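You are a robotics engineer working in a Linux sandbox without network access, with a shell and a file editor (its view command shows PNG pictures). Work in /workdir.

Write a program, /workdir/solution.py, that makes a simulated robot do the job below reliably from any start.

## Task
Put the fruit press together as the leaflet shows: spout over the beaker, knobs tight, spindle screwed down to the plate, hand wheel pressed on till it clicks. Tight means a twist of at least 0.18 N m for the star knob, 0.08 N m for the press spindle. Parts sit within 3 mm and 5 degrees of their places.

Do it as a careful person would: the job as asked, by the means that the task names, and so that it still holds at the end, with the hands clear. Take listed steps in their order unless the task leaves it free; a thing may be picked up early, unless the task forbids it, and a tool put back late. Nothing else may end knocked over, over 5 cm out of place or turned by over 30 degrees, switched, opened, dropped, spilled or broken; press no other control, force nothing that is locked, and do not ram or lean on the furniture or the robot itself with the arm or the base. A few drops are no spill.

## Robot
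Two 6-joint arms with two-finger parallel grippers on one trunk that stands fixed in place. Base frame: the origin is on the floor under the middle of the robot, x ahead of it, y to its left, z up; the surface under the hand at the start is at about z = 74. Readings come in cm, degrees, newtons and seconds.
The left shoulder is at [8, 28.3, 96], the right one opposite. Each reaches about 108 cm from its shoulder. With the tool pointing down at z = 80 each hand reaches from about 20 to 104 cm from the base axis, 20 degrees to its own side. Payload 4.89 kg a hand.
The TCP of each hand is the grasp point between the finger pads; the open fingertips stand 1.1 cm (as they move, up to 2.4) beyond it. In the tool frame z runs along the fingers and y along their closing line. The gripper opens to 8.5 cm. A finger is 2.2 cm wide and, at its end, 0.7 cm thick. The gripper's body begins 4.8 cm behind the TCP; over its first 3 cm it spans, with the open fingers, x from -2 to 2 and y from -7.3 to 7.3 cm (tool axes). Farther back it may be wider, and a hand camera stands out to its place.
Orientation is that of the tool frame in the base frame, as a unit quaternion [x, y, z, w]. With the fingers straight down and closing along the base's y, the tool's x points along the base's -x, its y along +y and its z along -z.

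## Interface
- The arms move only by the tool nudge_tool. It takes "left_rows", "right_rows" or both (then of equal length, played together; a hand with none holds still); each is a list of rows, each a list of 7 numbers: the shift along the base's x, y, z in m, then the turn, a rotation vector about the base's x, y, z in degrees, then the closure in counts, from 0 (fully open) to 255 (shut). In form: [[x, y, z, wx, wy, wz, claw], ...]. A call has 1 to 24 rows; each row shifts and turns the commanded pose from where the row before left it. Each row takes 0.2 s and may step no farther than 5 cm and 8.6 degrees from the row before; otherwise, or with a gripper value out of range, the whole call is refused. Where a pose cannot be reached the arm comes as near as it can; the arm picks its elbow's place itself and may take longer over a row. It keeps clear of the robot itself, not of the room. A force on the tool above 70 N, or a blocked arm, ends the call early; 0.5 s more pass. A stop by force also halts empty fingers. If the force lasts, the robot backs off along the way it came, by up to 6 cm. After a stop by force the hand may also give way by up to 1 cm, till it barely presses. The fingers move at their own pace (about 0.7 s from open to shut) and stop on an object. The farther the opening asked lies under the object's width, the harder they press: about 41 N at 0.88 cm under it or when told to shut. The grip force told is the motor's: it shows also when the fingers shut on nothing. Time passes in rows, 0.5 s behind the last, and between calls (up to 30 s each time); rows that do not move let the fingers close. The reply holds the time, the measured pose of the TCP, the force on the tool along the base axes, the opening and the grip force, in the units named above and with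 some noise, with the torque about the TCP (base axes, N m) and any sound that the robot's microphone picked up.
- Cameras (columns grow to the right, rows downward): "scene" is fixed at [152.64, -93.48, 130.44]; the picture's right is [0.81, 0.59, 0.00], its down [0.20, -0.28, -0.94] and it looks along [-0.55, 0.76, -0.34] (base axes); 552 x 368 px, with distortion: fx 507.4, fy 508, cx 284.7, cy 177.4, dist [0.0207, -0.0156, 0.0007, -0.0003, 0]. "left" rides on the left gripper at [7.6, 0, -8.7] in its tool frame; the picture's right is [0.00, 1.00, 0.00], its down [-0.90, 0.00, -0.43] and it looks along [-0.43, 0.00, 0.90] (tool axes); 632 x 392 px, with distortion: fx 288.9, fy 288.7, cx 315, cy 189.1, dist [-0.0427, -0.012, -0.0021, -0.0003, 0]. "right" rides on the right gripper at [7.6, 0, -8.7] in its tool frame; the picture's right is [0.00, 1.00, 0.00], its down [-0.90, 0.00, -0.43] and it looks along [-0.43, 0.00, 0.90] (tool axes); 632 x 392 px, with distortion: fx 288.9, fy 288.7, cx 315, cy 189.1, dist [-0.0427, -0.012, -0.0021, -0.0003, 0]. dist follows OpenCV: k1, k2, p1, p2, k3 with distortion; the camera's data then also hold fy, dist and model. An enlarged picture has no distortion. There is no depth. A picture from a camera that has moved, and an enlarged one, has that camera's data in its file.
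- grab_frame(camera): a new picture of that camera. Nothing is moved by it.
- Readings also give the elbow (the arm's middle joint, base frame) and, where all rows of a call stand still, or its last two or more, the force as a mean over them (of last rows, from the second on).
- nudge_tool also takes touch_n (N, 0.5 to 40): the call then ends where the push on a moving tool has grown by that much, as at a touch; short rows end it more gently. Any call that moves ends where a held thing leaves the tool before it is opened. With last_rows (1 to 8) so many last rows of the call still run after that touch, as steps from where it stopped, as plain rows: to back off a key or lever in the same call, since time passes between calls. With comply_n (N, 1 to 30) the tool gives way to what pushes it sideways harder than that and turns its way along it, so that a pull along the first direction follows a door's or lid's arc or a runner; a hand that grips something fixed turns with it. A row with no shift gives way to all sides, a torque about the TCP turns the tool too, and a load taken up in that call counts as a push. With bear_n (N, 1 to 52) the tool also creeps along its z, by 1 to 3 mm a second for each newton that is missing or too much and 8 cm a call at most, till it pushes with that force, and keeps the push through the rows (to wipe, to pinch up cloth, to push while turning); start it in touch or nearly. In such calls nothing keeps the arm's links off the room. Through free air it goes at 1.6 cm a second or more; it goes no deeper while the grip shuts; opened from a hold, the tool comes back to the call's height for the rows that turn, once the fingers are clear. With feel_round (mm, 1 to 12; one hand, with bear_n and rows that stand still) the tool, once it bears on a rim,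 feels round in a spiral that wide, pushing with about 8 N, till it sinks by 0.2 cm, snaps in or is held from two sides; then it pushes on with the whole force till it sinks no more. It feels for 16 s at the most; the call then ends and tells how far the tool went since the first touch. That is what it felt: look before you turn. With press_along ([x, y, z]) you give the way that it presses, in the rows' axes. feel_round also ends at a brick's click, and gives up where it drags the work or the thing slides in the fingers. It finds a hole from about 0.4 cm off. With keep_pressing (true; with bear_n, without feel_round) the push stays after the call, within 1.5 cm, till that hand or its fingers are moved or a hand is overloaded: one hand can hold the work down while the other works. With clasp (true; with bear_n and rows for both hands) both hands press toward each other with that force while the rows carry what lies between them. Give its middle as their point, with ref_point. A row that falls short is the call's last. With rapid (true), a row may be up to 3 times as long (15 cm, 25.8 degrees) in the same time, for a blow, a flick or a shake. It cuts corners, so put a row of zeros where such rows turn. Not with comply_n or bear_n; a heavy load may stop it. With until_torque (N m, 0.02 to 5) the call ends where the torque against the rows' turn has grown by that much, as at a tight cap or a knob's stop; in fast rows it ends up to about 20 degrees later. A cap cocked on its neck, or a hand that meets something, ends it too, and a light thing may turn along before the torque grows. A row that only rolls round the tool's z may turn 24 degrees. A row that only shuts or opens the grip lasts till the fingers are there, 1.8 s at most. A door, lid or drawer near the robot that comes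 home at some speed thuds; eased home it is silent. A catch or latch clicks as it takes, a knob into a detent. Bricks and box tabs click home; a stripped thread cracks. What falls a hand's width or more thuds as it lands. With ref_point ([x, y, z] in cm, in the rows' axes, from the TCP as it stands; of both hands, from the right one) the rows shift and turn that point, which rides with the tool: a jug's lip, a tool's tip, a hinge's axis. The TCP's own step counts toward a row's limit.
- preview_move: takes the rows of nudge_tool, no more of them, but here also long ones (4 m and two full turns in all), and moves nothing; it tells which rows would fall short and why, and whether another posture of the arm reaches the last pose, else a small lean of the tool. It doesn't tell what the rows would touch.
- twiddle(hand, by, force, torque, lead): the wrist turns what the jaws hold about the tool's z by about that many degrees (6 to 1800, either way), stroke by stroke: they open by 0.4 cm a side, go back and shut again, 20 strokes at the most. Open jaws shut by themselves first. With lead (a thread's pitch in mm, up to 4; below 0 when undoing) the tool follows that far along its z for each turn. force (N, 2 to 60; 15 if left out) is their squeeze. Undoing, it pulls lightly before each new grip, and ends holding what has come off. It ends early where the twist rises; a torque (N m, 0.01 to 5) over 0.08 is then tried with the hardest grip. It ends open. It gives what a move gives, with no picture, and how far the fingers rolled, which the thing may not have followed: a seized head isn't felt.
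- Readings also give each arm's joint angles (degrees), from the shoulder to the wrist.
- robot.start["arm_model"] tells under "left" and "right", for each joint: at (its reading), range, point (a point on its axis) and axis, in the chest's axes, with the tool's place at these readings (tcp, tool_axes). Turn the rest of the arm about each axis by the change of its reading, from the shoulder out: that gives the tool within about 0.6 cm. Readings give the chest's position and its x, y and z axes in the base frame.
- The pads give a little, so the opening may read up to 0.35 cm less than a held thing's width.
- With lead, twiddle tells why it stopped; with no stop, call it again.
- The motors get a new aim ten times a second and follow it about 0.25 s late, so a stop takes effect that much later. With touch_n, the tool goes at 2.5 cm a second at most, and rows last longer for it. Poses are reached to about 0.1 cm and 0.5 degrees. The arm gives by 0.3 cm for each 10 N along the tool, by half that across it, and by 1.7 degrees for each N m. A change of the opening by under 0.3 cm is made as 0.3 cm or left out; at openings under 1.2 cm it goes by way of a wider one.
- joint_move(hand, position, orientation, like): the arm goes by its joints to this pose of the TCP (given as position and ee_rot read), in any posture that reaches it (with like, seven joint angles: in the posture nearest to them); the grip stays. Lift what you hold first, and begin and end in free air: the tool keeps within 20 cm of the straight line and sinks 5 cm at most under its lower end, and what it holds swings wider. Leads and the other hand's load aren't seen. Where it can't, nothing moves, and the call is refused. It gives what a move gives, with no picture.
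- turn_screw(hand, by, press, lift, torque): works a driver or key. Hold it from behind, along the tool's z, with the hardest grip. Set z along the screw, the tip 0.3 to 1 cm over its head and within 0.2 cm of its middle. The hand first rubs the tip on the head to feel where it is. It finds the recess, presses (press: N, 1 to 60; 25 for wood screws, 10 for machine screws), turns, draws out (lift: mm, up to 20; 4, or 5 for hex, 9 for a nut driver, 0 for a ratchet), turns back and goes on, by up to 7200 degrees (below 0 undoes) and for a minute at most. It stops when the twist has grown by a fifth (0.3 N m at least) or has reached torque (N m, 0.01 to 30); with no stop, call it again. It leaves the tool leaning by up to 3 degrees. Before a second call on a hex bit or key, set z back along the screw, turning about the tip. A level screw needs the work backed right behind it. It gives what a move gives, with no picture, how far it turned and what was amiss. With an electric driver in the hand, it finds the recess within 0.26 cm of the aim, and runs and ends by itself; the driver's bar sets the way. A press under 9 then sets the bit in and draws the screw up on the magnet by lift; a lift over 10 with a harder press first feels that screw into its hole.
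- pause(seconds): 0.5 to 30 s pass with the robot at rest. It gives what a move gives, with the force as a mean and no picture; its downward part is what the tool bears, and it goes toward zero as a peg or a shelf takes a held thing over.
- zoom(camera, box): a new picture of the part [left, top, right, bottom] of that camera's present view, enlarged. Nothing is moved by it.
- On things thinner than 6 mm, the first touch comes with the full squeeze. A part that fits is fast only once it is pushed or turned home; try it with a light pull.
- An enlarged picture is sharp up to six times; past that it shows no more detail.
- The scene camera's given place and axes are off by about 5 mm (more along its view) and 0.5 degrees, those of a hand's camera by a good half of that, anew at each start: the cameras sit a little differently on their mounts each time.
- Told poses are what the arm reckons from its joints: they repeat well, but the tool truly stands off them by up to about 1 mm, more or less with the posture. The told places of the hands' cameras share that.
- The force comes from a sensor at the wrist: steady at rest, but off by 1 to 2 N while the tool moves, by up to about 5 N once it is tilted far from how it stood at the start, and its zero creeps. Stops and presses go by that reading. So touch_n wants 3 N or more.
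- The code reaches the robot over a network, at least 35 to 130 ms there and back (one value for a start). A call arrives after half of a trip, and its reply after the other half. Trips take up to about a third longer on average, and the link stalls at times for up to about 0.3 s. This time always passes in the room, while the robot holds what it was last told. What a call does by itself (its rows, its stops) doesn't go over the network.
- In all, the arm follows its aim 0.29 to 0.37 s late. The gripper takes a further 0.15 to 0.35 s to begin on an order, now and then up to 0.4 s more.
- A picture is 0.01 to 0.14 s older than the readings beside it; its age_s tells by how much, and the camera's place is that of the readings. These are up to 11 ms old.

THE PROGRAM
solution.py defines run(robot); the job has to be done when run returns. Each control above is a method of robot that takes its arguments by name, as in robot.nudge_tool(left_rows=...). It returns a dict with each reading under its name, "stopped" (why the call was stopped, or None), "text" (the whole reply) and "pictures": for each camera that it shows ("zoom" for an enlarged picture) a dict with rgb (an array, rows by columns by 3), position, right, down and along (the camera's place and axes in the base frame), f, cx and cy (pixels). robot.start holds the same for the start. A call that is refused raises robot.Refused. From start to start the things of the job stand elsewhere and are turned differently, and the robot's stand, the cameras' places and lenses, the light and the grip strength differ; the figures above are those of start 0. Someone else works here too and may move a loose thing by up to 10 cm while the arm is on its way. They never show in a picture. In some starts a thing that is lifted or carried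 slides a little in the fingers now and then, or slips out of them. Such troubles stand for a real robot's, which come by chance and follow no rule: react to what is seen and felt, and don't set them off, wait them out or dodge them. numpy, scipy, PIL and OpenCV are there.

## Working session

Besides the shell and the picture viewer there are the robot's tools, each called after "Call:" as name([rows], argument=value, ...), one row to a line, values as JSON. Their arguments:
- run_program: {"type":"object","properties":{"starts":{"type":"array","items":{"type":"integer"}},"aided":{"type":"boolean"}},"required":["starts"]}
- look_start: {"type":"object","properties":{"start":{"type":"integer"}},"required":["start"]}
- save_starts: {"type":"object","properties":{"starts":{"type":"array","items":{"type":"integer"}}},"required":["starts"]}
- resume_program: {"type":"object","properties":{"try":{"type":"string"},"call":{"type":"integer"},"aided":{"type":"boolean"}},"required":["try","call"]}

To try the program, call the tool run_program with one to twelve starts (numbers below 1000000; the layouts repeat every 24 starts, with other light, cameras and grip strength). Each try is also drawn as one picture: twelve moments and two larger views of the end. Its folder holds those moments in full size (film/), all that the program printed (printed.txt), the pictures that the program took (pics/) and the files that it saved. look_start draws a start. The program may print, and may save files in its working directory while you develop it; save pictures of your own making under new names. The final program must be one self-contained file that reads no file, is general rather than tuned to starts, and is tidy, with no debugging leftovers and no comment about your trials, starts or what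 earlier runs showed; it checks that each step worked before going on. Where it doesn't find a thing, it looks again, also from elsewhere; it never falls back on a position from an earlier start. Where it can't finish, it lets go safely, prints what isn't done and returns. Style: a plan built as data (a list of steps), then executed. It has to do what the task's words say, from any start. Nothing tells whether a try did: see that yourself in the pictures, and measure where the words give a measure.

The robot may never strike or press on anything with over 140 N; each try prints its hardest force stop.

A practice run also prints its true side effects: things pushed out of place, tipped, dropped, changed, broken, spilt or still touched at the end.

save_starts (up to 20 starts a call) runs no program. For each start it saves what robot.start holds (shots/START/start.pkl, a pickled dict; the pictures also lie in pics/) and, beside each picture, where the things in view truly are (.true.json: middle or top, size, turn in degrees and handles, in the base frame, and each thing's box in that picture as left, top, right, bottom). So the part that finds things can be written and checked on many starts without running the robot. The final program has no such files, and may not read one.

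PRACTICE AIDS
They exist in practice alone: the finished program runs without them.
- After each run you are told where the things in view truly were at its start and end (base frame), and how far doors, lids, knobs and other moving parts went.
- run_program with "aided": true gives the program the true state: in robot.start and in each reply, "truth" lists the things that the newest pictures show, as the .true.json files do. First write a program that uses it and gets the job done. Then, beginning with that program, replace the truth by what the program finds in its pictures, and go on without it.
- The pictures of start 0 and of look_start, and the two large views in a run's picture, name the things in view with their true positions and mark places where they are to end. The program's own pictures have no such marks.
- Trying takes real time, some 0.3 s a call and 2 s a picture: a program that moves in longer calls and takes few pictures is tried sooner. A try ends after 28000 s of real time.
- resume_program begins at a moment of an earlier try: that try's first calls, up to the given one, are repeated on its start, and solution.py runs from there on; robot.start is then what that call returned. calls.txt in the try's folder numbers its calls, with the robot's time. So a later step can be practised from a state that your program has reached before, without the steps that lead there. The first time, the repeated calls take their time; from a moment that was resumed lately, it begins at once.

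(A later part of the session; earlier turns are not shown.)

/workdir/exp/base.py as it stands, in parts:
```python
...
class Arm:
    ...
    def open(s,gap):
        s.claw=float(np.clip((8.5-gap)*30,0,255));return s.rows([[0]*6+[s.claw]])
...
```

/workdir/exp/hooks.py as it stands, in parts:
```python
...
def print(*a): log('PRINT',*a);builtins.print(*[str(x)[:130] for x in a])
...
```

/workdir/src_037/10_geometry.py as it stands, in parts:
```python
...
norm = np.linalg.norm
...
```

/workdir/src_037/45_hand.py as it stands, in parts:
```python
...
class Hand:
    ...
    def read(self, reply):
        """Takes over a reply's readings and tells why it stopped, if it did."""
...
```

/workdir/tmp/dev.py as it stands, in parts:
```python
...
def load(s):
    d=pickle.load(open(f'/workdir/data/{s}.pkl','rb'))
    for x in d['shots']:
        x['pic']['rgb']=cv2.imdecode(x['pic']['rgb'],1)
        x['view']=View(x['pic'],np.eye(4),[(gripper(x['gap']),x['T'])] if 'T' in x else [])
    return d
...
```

View /workdir/runs/039_start48/film.png

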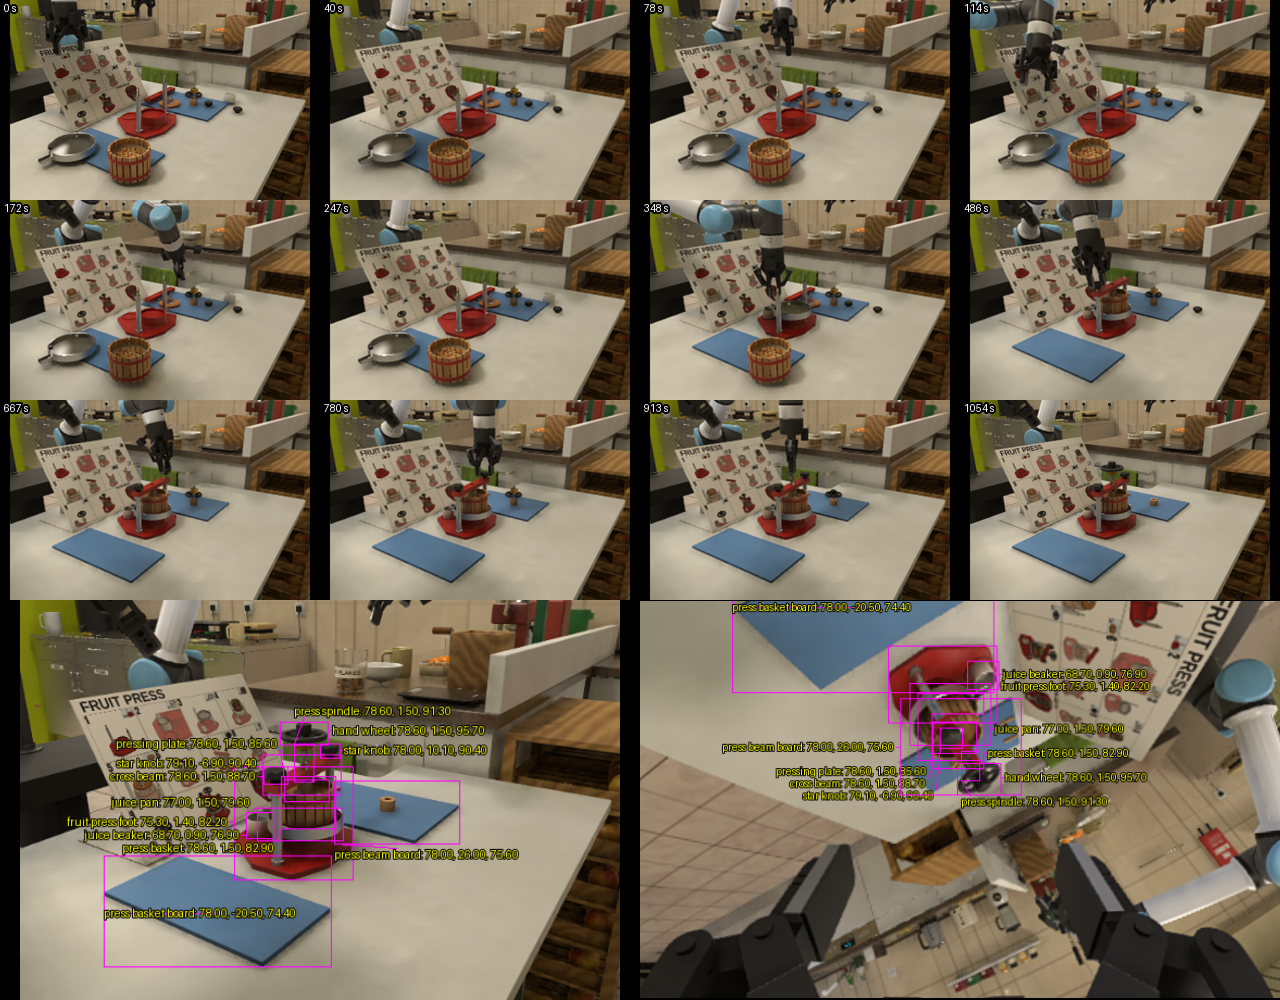

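```bash
cd /workdir && cat > tmp/tol.py <<'EOF'
import numpy as np
np.set_printoptions(precision=2,suppress=True,linewidth=200)
# start, foot x y yaw, beaker, pan x y yaw, basket, plate, beam, knob, knob
D="""45 74.7 0.2 -88 68.1 -0.2 76.4 0.2 -88 78.0 0.2 78.0 0.1 78.1 0.2 78.2 -8.3 77.8 8.7
46 83.4 0.9 96 90.1 1.5 81.7 0.8 95 80.3 0.6 80.2 0.8 80.1 0.5 79.3 9.0 81.0 -7.9
47 73.0 1.0 90 79.7 1.0 71.3 0.9 90 69.7 0.9 69.8 0.9 69.6 1.0 69.7 9.5 69.7 -7.5
61 73.6 0.7 92 80.3 1.0 71.9 0.6 92 70.3 0.6 70.4 0.5 70.4 0.5 70.6 -7.9 70.0 9.1
62 71.1 0.4 -1 71.0 -6.3 71.0 2.0 -2 71.1 3.7 71.2 3.6 71.0 3.6 62.6 3.8 79.6 3.6
63 83.0 -4.0 90 89.6 -4.0 81.4 -4.0 89 79.8 -4.0 79.8 -4.1 79.7 -4.0 79.7 4.5 79.7 -12.5
64 76.4 1.4 88 83.1 1.3 74.7 1.5 87 73.2 1.6 73.0 1.5 73.1 1.6 73.5 10.1 72.7 -6.9
82 88.4 -4.7 87 95.0 -5.0 86.8 -4.7 86 85.1 -4.7 85.1 -4.7 85.1 -4.5 85.6 4.0 84.6 -13.0
48 75.3 1.4 -86 68.7 0.9 77.0 1.5 -86 78.6 1.5 78.6 1.5 78.6 1.5 79.1 -6.9 78.0 10.1
49 77.9 -4.0 90 84.6 -4.1 76.2 -4.0 89 74.7 -4.0 74.8 -3.9 74.6 -3.9 74.7 4.5 74.6 -12.5
50 73.0 1.0 90 79.6 1.0 71.2 1.0 89 69.7 1.0 69.7 1.1 69.7 1.1 69.7 9.5 69.7 -7.5
51 83.0 -4.0 90 89.6 -3.9 81.3 -4.1 89 79.7 -4.1 79.8 -4.2 79.7 -3.9 79.7 -12.5 79.7 4.5
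52 72.9 1.0 90 79.5 1.0 71.2 0.9 89 69.6 1.1 69.7 1.2 69.6 1.1 69.6 -7.5 69.6 9.5
53 73.7 5.1 87 80.4 4.8 72.0 5.1 87 70.4 5.2 70.4 5.2 70.4 5.2 70.9 13.7 70.0 -3.3
54 83.5 -4.3 87 90.2 -4.7 81.8 -4.3 86 80.3 -4.1 80.4 -4.1 80.3 -4.1 79.8 -12.6 80.7 4.3
55 73.0 1.0 90 79.6 0.9 71.3 0.9 90 69.7 1.0 69.8 0.9 69.7 1.0 69.7 9.5 69.7 -7.5
56 78.2 -0.1 94 84.8 0.3 76.5 0.0 97 74.9 -0.3 74.9 -0.3 75.0 -0.3 75.5 -8.8 74.4 8.2
57 59.1 -0.9 -82 52.6 -1.7 60.8 -0.6 -82 62.5 -0.3 62.4 -0.2 62.4 -0.5 61.2 8.0 63.6 -8.8
59 64.9 3.4 171 66.1 9.9 64.8 1.7 170 64.4 0.0 64.4 0.0 64.3 0.1 56.0 1.4 72.8 -1.2
60 77.8 1.1 90 84.5 1.1 76.2 1.0 90 74.5 1.0 74.5 1.0 74.6 1.0 74.5 9.6 74.6 -7.4
65 83.6 6.9 178 83.9 13.6 83.5 5.2 179 83.6 3.6 83.6 3.7 83.4 3.5 75.0 3.8 92.0 3.4
66 82.7 -3.4 88 89.3 -3.6 81.0 -3.4 88 79.4 -3.3 79.5 -3.4 79.4 -3.4 79.7 5.2 79.1 -11.8
67 67.1 4.0 -90 60.4 4.0 68.9 4.0 -90 70.5 4.1 70.5 4.2 70.5 3.9 70.4 -4.5 70.4 12.5
68 83.0 1.0 90 89.6 1.0 81.3 0.9 90 79.7 0.9 79.8 0.8 79.6 0.9 79.6 -7.5 79.7 9.5"""
import sys
if len(sys.argv)>1: D=open(sys.argv[1]).read().strip()
def ey(y): y=np.radians(y);return np.array([-np.sin(y),np.cos(y)])
R=[]
for l in D.split('\n'):
    v=np.array(l.split(),float);ax=((v[1:3]+3.3*ey(v[3]))+v[15:17]+v[17:19])/3
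    e=dict(beaker=v[4:6]-(ax-10*ey(v[3])),pan=v[6:8]+1.6*ey(v[8])-ax,basket=v[9:11]-ax,plate=v[11:13]-ax,pl_bk=v[11:13]-v[9:11],beam=v[13:15]-ax)
    print(int(v[0]),*[f'{k} {np.linalg.norm(x):.2f}' for k,x in e.items()],'panyaw',v[8]-v[3],e['basket'],e['pl_bk']);R.append([np.linalg.norm(x) for x in e.values()])
print('mean',np.mean(R,0),'max',np.max(R,0))
EOF
python3 tmp/tol.py; ls runs/040_start57; head -5 runs/040_start57/calls.txt | cut -c1-250; grep -il "leant" runs/039*/calls.txt runs/040*/calls.txt
```

```text
45 beaker 0.13 pan 0.02 basket 0.04 plate 0.14 pl_bk 0.10 beam 0.11 panyaw 0.0 [ 0.   -0.04] [ 0.  -0.1]
46 beaker 0.10 pan 0.11 basket 0.17 plate 0.26 pl_bk 0.22 beam 0.06 panyaw -1.0 [0.16 0.05] [-0.1  0.2]
47 beaker 0.00 pan 0.10 basket 0.10 plate 0.14 pl_bk 0.10 beam 0.10 panyaw 0.0 [ 0.  -0.1] [0.1 0. ]
61 beaker 0.06 pan 0.05 basket 0.01 plate 0.14 pl_bk 0.14 beam 0.14 panyaw 0.0 [-0.    0.01] [ 0.1 -0.1]
62 beaker 0.06 pan 0.12 basket 0.02 plate 0.13 pl_bk 0.14 beam 0.16 panyaw -1.0 [-0.02  0.  ] [ 0.1 -0.1]
63 beaker 0.10 pan 0.10 basket 0.10 plate 0.14 pl_bk 0.10 beam 0.00 panyaw -1.0 [0.1 0. ] [ 0.  -0.1]
64 beaker 0.08 pan 0.01 basket 0.10 plate 0.12 pl_bk 0.22 beam 0.03 panyaw -1.0 [0.1  0.03] [-0.2 -0.1]
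82 beaker 0.09 pan 0.13 basket 0.19 plate 0.19 pl_bk 0.00 beam 0.01 panyaw -1.0 [-0.   -0.19] [0. 0.]
48 beaker 0.11 pan 0.03 basket 0.12 plate 0.12 pl_bk 0.00 beam 0.12 panyaw 0.0 [ 0.04 -0.11] [0. 0.]
49 beaker 0.11 pan 0.04 basket 0.07 plate 0.19 pl_bk 0.14 beam 0.11 panyaw -1.0 [0.07 0.  ] [0.1 0.1]
50 beaker 0.10 pan 0.10 basket 0.00 plate 0.10 pl_bk 0.10 beam 0.10 panyaw -1.0 [0. 0.] [0.  0.1]
51 beaker 0.14 pan 0.07 basket 0.10 plate 0.22 pl_bk 0.14 beam 0.10 panyaw -1.0 [ 0.  -0.1] [ 0.1 -0.1]
52 beaker 0.10 pan 0.07 basket 0.10 plate 0.22 pl_bk 0.14 beam 0.10 panyaw -1.0 [0.  0.1] [0.1 0.1]
53 beaker 0.10 pan 0.05 basket 0.04 plate 0.04 pl_bk 0.00 beam 0.04 panyaw 0.0 [-0.03 -0.02] [0. 0.]
54 beaker 0.04 pan 0.06 basket 0.08 plate 0.17 pl_bk 0.10 beam 0.08 panyaw -1.0 [0.07 0.04] [0.1 0. ]
55 beaker 0.14 pan 0.10 basket 0.00 plate 0.14 pl_bk 0.14 beam 0.00 panyaw 0.0 [0. 0.] [ 0.1 -0.1]
56 beaker 0.14 pan 0.12 basket 0.04 plate 0.04 pl_bk 0.00 beam 0.06 panyaw 3.0 [-0.04  0.01] [0. 0.]
57 beaker 0.15 pan 0.04 basket 0.16 plate 0.21 pl_bk 0.14 beam 0.09 panyaw 0.0 [0.11 0.11] [-0.1  0.1]
59 beaker 0.17 pan 0.13 basket 0.11 plate 0.11 pl_bk 0.00 beam 0.10 panyaw -1.0 [ 0.01 -0.11] [0. 0.]
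60 beaker 0.03 pan 0.12 basket 0.11 plate 0.11 pl_bk 0.00 beam 0.12 panyaw 0.0 [-0.03 -0.1 ] [0. 0.]
65 beaker 0.06 pan 0.02 basket 0.11 plate 0.14 pl_bk 0.10 beam 0.14 panyaw 1.0 [ 0.11 -0.  ] [0.  0.1]
66 beaker 0.10 pan 0.05 basket 0.01 plate 0.14 pl_bk 0.14 beam 0.11 panyaw 0.0 [-0.   -0.01] [ 0.1 -0.1]
67 beaker 0.00 pan 0.10 basket 0.14 plate 0.22 pl_bk 0.10 beam 0.14 panyaw 0.0 [0.1 0.1] [0.  0.1]
68 beaker 0.07 pan 0.11 basket 0.11 plate 0.24 pl_bk 0.14 beam 0.12 panyaw 0.0 [ 0.03 -0.1 ] [ 0.1 -0.1]
mean [0.09 0.08 0.08 0.15 0.1  0.09] max [0.17 0.13 0.19 0.26 0.22 0.16]
calls.txt
film
film.png
pics
printed.txt
solution.py
1 0.1 s grab_frame
2 0.1 s grab_frame
3 1.7 s nudge_tool
4 1.9 s preview_move
5 5.4 s nudge_tool
```

```bash
cd /workdir/tmp && cat > pl1.py <<'EOF'
import glob,pickle,numpy as np
np.set_printoptions(precision=2,suppress=True,linewidth=200)
src=open('tol.py').read();exec(src[:src.index('import sys')])
def ey(y): y=np.radians(y);return np.array([-np.sin(y),np.cos(y)])
T={int(l.split()[0]):np.array(l.split(),float) for l in D.split('\n')}
rows=[]
for d in sorted(glob.glob('../runs/0[23]*')):
    fs=sorted(glob.glob(d+'/v*.pkl'))
    if not fs: continue
    S=pickle.load(open(fs[-1],'rb'))
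    if 'wheel' not in S['fitted'] and 'spindle' not in S['fitted']: continue
    R=S['places']['foot'][:3,:3];m=(R@S['fitted']['basket'][:3,3])[:2];mp=(R@S['fitted']['plate'][:3,3])[:2]
    t=S.get('truth')
    if '037' in d:
        v=T[int(d.split('start')[1])];ax=((v[1:3]+3.3*ey(v[3]))+v[15:17]+v[17:19])/3;b=v[9:11]-ax;p=v[11:13]-ax
    elif t and all(k in t for k in('foot','basket','plate')):
        ax=np.array(t['foot'][0]['centre'][:2])+3.3*ey(t['foot'][0]['yaw']);b=np.array(t['basket'][0]['centre'][:2])-ax;p=np.array(t['plate'][0]['centre'][:2])-ax
    else: continue
    print(d[8:],'meas basket',m,'true basket',b,'true plate',p,'meas plate',mp);rows.append((m,b,p,mp))
m,b,p,mp=map(np.array,zip(*rows))
rms=lambda x:np.sqrt((x**2).sum(1).mean())
print(len(m),'slope true/meas',(m*b).sum()/(m*m).sum(),'plate/meas',(m*p).sum()/(m*m).sum())
for k in (0,.25,.5,1): q=p-(1-k)*m;print(k,'to axis %.3f max %.2f to basket %.3f max %.2f'%(rms(q),np.linalg.norm(q,axis=1).max(),rms(q-b),np.linalg.norm(q-b,axis=1).max()))
EOF
python3 pl1.py | tail -40
```

```text
021_start22 meas basket [0.02 0.06] true basket [-0.01  0.03] true plate [0.09 0.03] meas plate [0.06 0.08]
022_start9 meas basket [0.07 0.06] true basket [0.03 0.04] true plate [0.03 0.04] meas plate [0.03 0.08]
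023_start0 meas basket [-0.01 -0.02] true basket [ 0.   -0.07] true plate [ 0.   -0.17] meas plate [-0.07 -0.05]
023_start10 meas basket [0.05 0.14] true basket [0.09 0.07] true plate [0.09 0.07] meas plate [0.04 0.14]
023_start11 meas basket [ 0.03 -0.03] true basket [ 0.02 -0.04] true plate [ 0.02 -0.04] meas plate [ 0.04 -0.02]
023_start17 meas basket [0.04 0.  ] true basket [ 0.02 -0.  ] true plate [-0.08 -0.  ] meas plate [-0.1  -0.06]
023_start2 meas basket [0.08 0.  ] true basket [ 0. -0.] true plate [0.1 0.1] meas plate [-0.01  0.03]
023_start21 meas basket [0.11 0.07] true basket [ 0. -0.] true plate [0.2 0.1] meas plate [0.07 0.12]
023_start4 meas basket [ 0.18 -0.07] true basket [ 0.2 -0. ] true plate [ 0.1 -0.1] meas plate [ 0.13 -0.14]
024_start1 meas basket [ 0.13 -0.07] true basket [ 0.1 -0.1] true plate [ 0.  -0.2] meas plate [ 0.09 -0.12]
024_start12 meas basket [ 0.01 -0.04] true basket [-0. -0.] true plate [ 0.1 -0. ] meas plate [0.01 0.  ]
024_start15 meas basket [0.06 0.06] true basket [-0.1  0.1] true plate [0.  0.1] meas plate [0.06 0.03]
024_start3 meas basket [ 0.05 -0.01] true basket [0. 0.] true plate [0.2 0. ] meas plate [ 0.09 -0.04]
024_start5 meas basket [-0.02  0.03] true basket [-0.    0.13] true plate [-0.   -0.07] meas plate [ 0.01 -0.06]
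024_start6 meas basket [ 0.04 -0.01] true basket [0.1  0.23] true plate [-0.    0.13] meas plate [-0.13 -0.08]
024_start7 meas basket [ 0.09 -0.05] true basket [ 0. -0.] true plate [ 0.1 -0. ] meas plate [ 0.07 -0.  ]
025_start10 meas basket [-0.05  0.05] true basket [-0.    0.13] true plate [-0.    0.13] meas plate [-0.03  0.02]
025_start13 meas basket [0.03 0.05] true basket [-0.1   0.02] true plate [-0.1   0.02] meas plate [-0.    0.02]
025_start16 meas basket [0.07 0.03] true basket [-0.    0.03] true plate [0.1  0.03] meas plate [0.06 0.01]
025_start18 meas basket [-0.03 -0.01] true basket [ 0.1  -0.12] true plate [ 0.1  -0.32] meas plate [ 0.21 -0.05]
025_start19 meas basket [-0.01  0.01] true basket [-0.1  0. ] true plate [0. 0.] meas plate [ 0.07 -0.01]
025_start23 meas basket [ 0.05 -0.03] true basket [ 0. -0.] true plate [ 0.1 -0.1] meas plate [ 0.13 -0.07]
025_start8 meas basket [0.19 0.  ] true basket [ 0.19 -0.01] true plate [ 0.09 -0.11] meas plate [ 0.17 -0.06]
026_start14 meas basket [-0.05 -0.01] true basket [ 0.02 -0.1 ] true plate [0.02 0.  ] meas plate [-0.06 -0.03]
031_start8 meas basket [ 0.19 -0.  ] true basket [0.09 0.03] true plate [ 0.09 -0.07] meas plate [ 0.17 -0.07]
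037_start45 meas basket [ 0.06 -0.08] true basket [ 0.   -0.04] true plate [ 0.   -0.14] meas plate [ 0.04 -0.08]
037_start46 meas basket [-0.02 -0.01] true basket [0.16 0.05] true plate [0.06 0.25] meas plate [0.14 0.17]
037_start47 meas basket [ 0.1  -0.08] true basket [ 0.  -0.1] true plate [ 0.1 -0.1] meas plate [ 0.12 -0.09]
037_start61 meas basket [ 0.07 -0.01] true basket [-0.    0.01] true plate [ 0.1  -0.09] meas plate [ 0.04 -0.07]
037_start62 meas basket [0.05 0.01] true basket [-0.02  0.  ] true plate [ 0.08 -0.1 ] meas plate [ 0.14 -0.06]
037_start63 meas basket [ 0.11 -0.02] true basket [0.1 0. ] true plate [ 0.1 -0.1] meas plate [ 0.13 -0.07]
037_start64 meas basket [ 0.12 -0.  ] true basket [0.1  0.03] true plate [-0.1  -0.07] meas plate [-0.01 -0.04]
037_start82 meas basket [ 0.01 -0.12] true basket [-0.   -0.19] true plate [-0.   -0.19] meas plate [ 0.02 -0.16]
33 slope true/meas 0.6125213603966376 plate/meas 0.7419866323430748
0 to axis 0.128 max 0.33 to basket 0.155 max 0.33
0.25 to axis 0.126 max 0.33 to basket 0.143 max 0.30
0.5 to axis 0.128 max 0.33 to basket 0.135 max 0.28
1 to axis 0.145 max 0.33 to basket 0.130 max 0.22
```

```bash
cd /workdir && grep -H "left the tool\|left the fingers" runs/0[2-4]*/printed.txt | sed 's/printed.txt:fit the //; s/: the.*//' | awk -F/ '{print $2, $3}' | sort -k2 | column -c 200; ls -d runs/0[2-4]* | wc -l; ls exp; grep -h "settle knob" runs/0[2-4]*/log.txt | awk '{for(i=1;i<=NF;i++) if($i ~ /^t[0-9]/) print int(substr($i,2)/15)*15}' | sort -n | uniq -c
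```

```text
102
base.py
collect.py
hooks.py
    164 0
      6 15
     19 30
     13 45
     28 60
     17 75
     13 90
      3 105
      2 120bash: column: command not found
```

```bash
cd /workdir && grep -H "left the tool\|left the fingers" runs/0[1-4]*/printed.txt | sed 's/printed.txt://; s/: the.*//' | awk -F/ '{print $3, $2}' | sort | uniq -c | paste - - ; echo; grep -H "settle knob" runs/0[2-4]*/log.txt | awk '{for(i=1;i<=NF;i++) if($i ~ /^t[0-9]/ && substr($i,2)+0>25 && $6>0.5) print}' | cut -c1-140
```

```text
      1 fit the basket 034_start36	      1 fit the basket 040_start59
      1 fit the beaker 039_start48	      1 fit the beam 024_start1
      1 fit the beam 032_start28	      1 fit the beam 040_start60
      1 fit the beam 040_start68	      1 fit the first knob 021_start17
      1 fit the pan 021_start0	      2 fit the pan 032_start27
      1 fit the plate 024_start1	      1 fit the plate 037_start45
      1 fit the plate 037_start82	      1 fit the spindle 032_start28
      1 fit the wheel 024_start15	      2 fit the wheel 037_start82
      1 fit the wheel 040_start59	      1 fit the wheel 040_start67

runs/021_start20/log.txt:[105 196s]   settle knob sc 0.68 [98.13 38.71 75.81] y-12.0 t97.1 ERR [ 0.02 -0.06 -0.02] truetilt 90
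runs/021_start4/log.txt:[106 200s]   settle knob sc 0.77 [90.16 29.37 75.64] y82.0 t88.1 ERR [-0.09  0.05 -0.03] truetilt 90
runs/021_start4/log.txt:[112 211s]   settle knob sc 0.80 [79.74 14.81 74.55] y10.1 t43.9 ERR [-0.05  0.08 -0.09] truetilt 44
runs/021_start4/log.txt:[278 460s]   settle knob sc 0.84 [90.18 29.39 75.61] y83.8 t88.8 ERR [-0.07  0.06 -0.07] truetilt 90
runs/021_start4/log.txt:[308 507s]   settle knob sc 0.83 [90.17 29.37 75.65] y83.1 t88.6 ERR [-0.08  0.04 -0.02] truetilt 90
runs/021_start4/log.txt:[338 557s]   settle knob sc 0.84 [90.17 29.37 75.63] y83.9 t88.9 ERR [-0.08  0.03 -0.05] truetilt 90
runs/021_start4/log.txt:[368 606s]   settle knob sc 0.78 [90.15 29.38 75.67] y83.1 t88.6 ERR [-0.1   0.05 -0.01] truetilt 90
runs/021_start4/log.txt:[398 656s]   settle knob sc 0.81 [90.17 29.37 75.65] y83.2 t88.6 ERR [-0.08  0.04 -0.03] truetilt 90
runs/023_start20/log.txt:[105 182s]   settle knob sc 0.80 [98.19 38.79 75.61] y-8.2 t90.1 ERR [ 0.04  0.03 -0.09] truetilt 90
runs/023_start4/log.txt:[104 182s]   settle knob sc 0.77 [90.19 29.4  75.6 ] y82.2 t88.0 ERR [-0.07  0.07 -0.07] truetilt 90
runs/023_start4/log.txt:[110 192s]   settle knob sc 0.79 [79.73 14.83 74.58] y10.3 t44.1 ERR [-0.06  0.1  -0.07] truetilt 44
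runs/023_start4/log.txt:[297 481s]   settle knob sc 0.85 [84.37 34.23 76.48] y-30.3 t89.7 ERR [-0.06  0.03 -0.02] truetilt 90
runs/032_start28/log.txt:[105 181s]   settle knob sc 0.84 [90.24 29.43 75.66] y85.1 t89.0 
runs/032_start28/log.txt:[111 192s]   settle knob sc 0.80 [79.84 14.86 74.56] y10.4 t43.6 
runs/032_start28/log.txt:[305 490s]   settle knob sc 0.88 [84.41 34.03 76.44] y-31.0 t90.0 
runs/032_start44/log.txt:[108 190s]   settle knob sc 0.79 [98.11 38.75 75.6 ] y-8.0 t90.0 
runs/032_start44/log.txt:[268 446s]   settle knob sc 0.84 [87.82 34.19 76.54] y-29.8 t89.8 
runs/035_start58/log.txt:[728 1284s]   settle knob sc 0.51 [95.79 -4.97 77.75] y24.1 t40.9 
runs/035_start58/log.txt:[776 1400s]   settle knob sc 0.91 [86.35 -2.67 83.71] y-46.2 t96.8 
```

```bash
cd /workdir && md5sum solution.py && wc -l solution.py && python3 -c "import ast;ast.parse(open('solution.py').read());print('parses')" && grep -nE "open\(|imread|np\.load|pickle|truth" solution.py | head
```

```text
5f11bab2fe512c3c36ecf17a37d4a5c4  solution.py
2047 solution.py
parses
```

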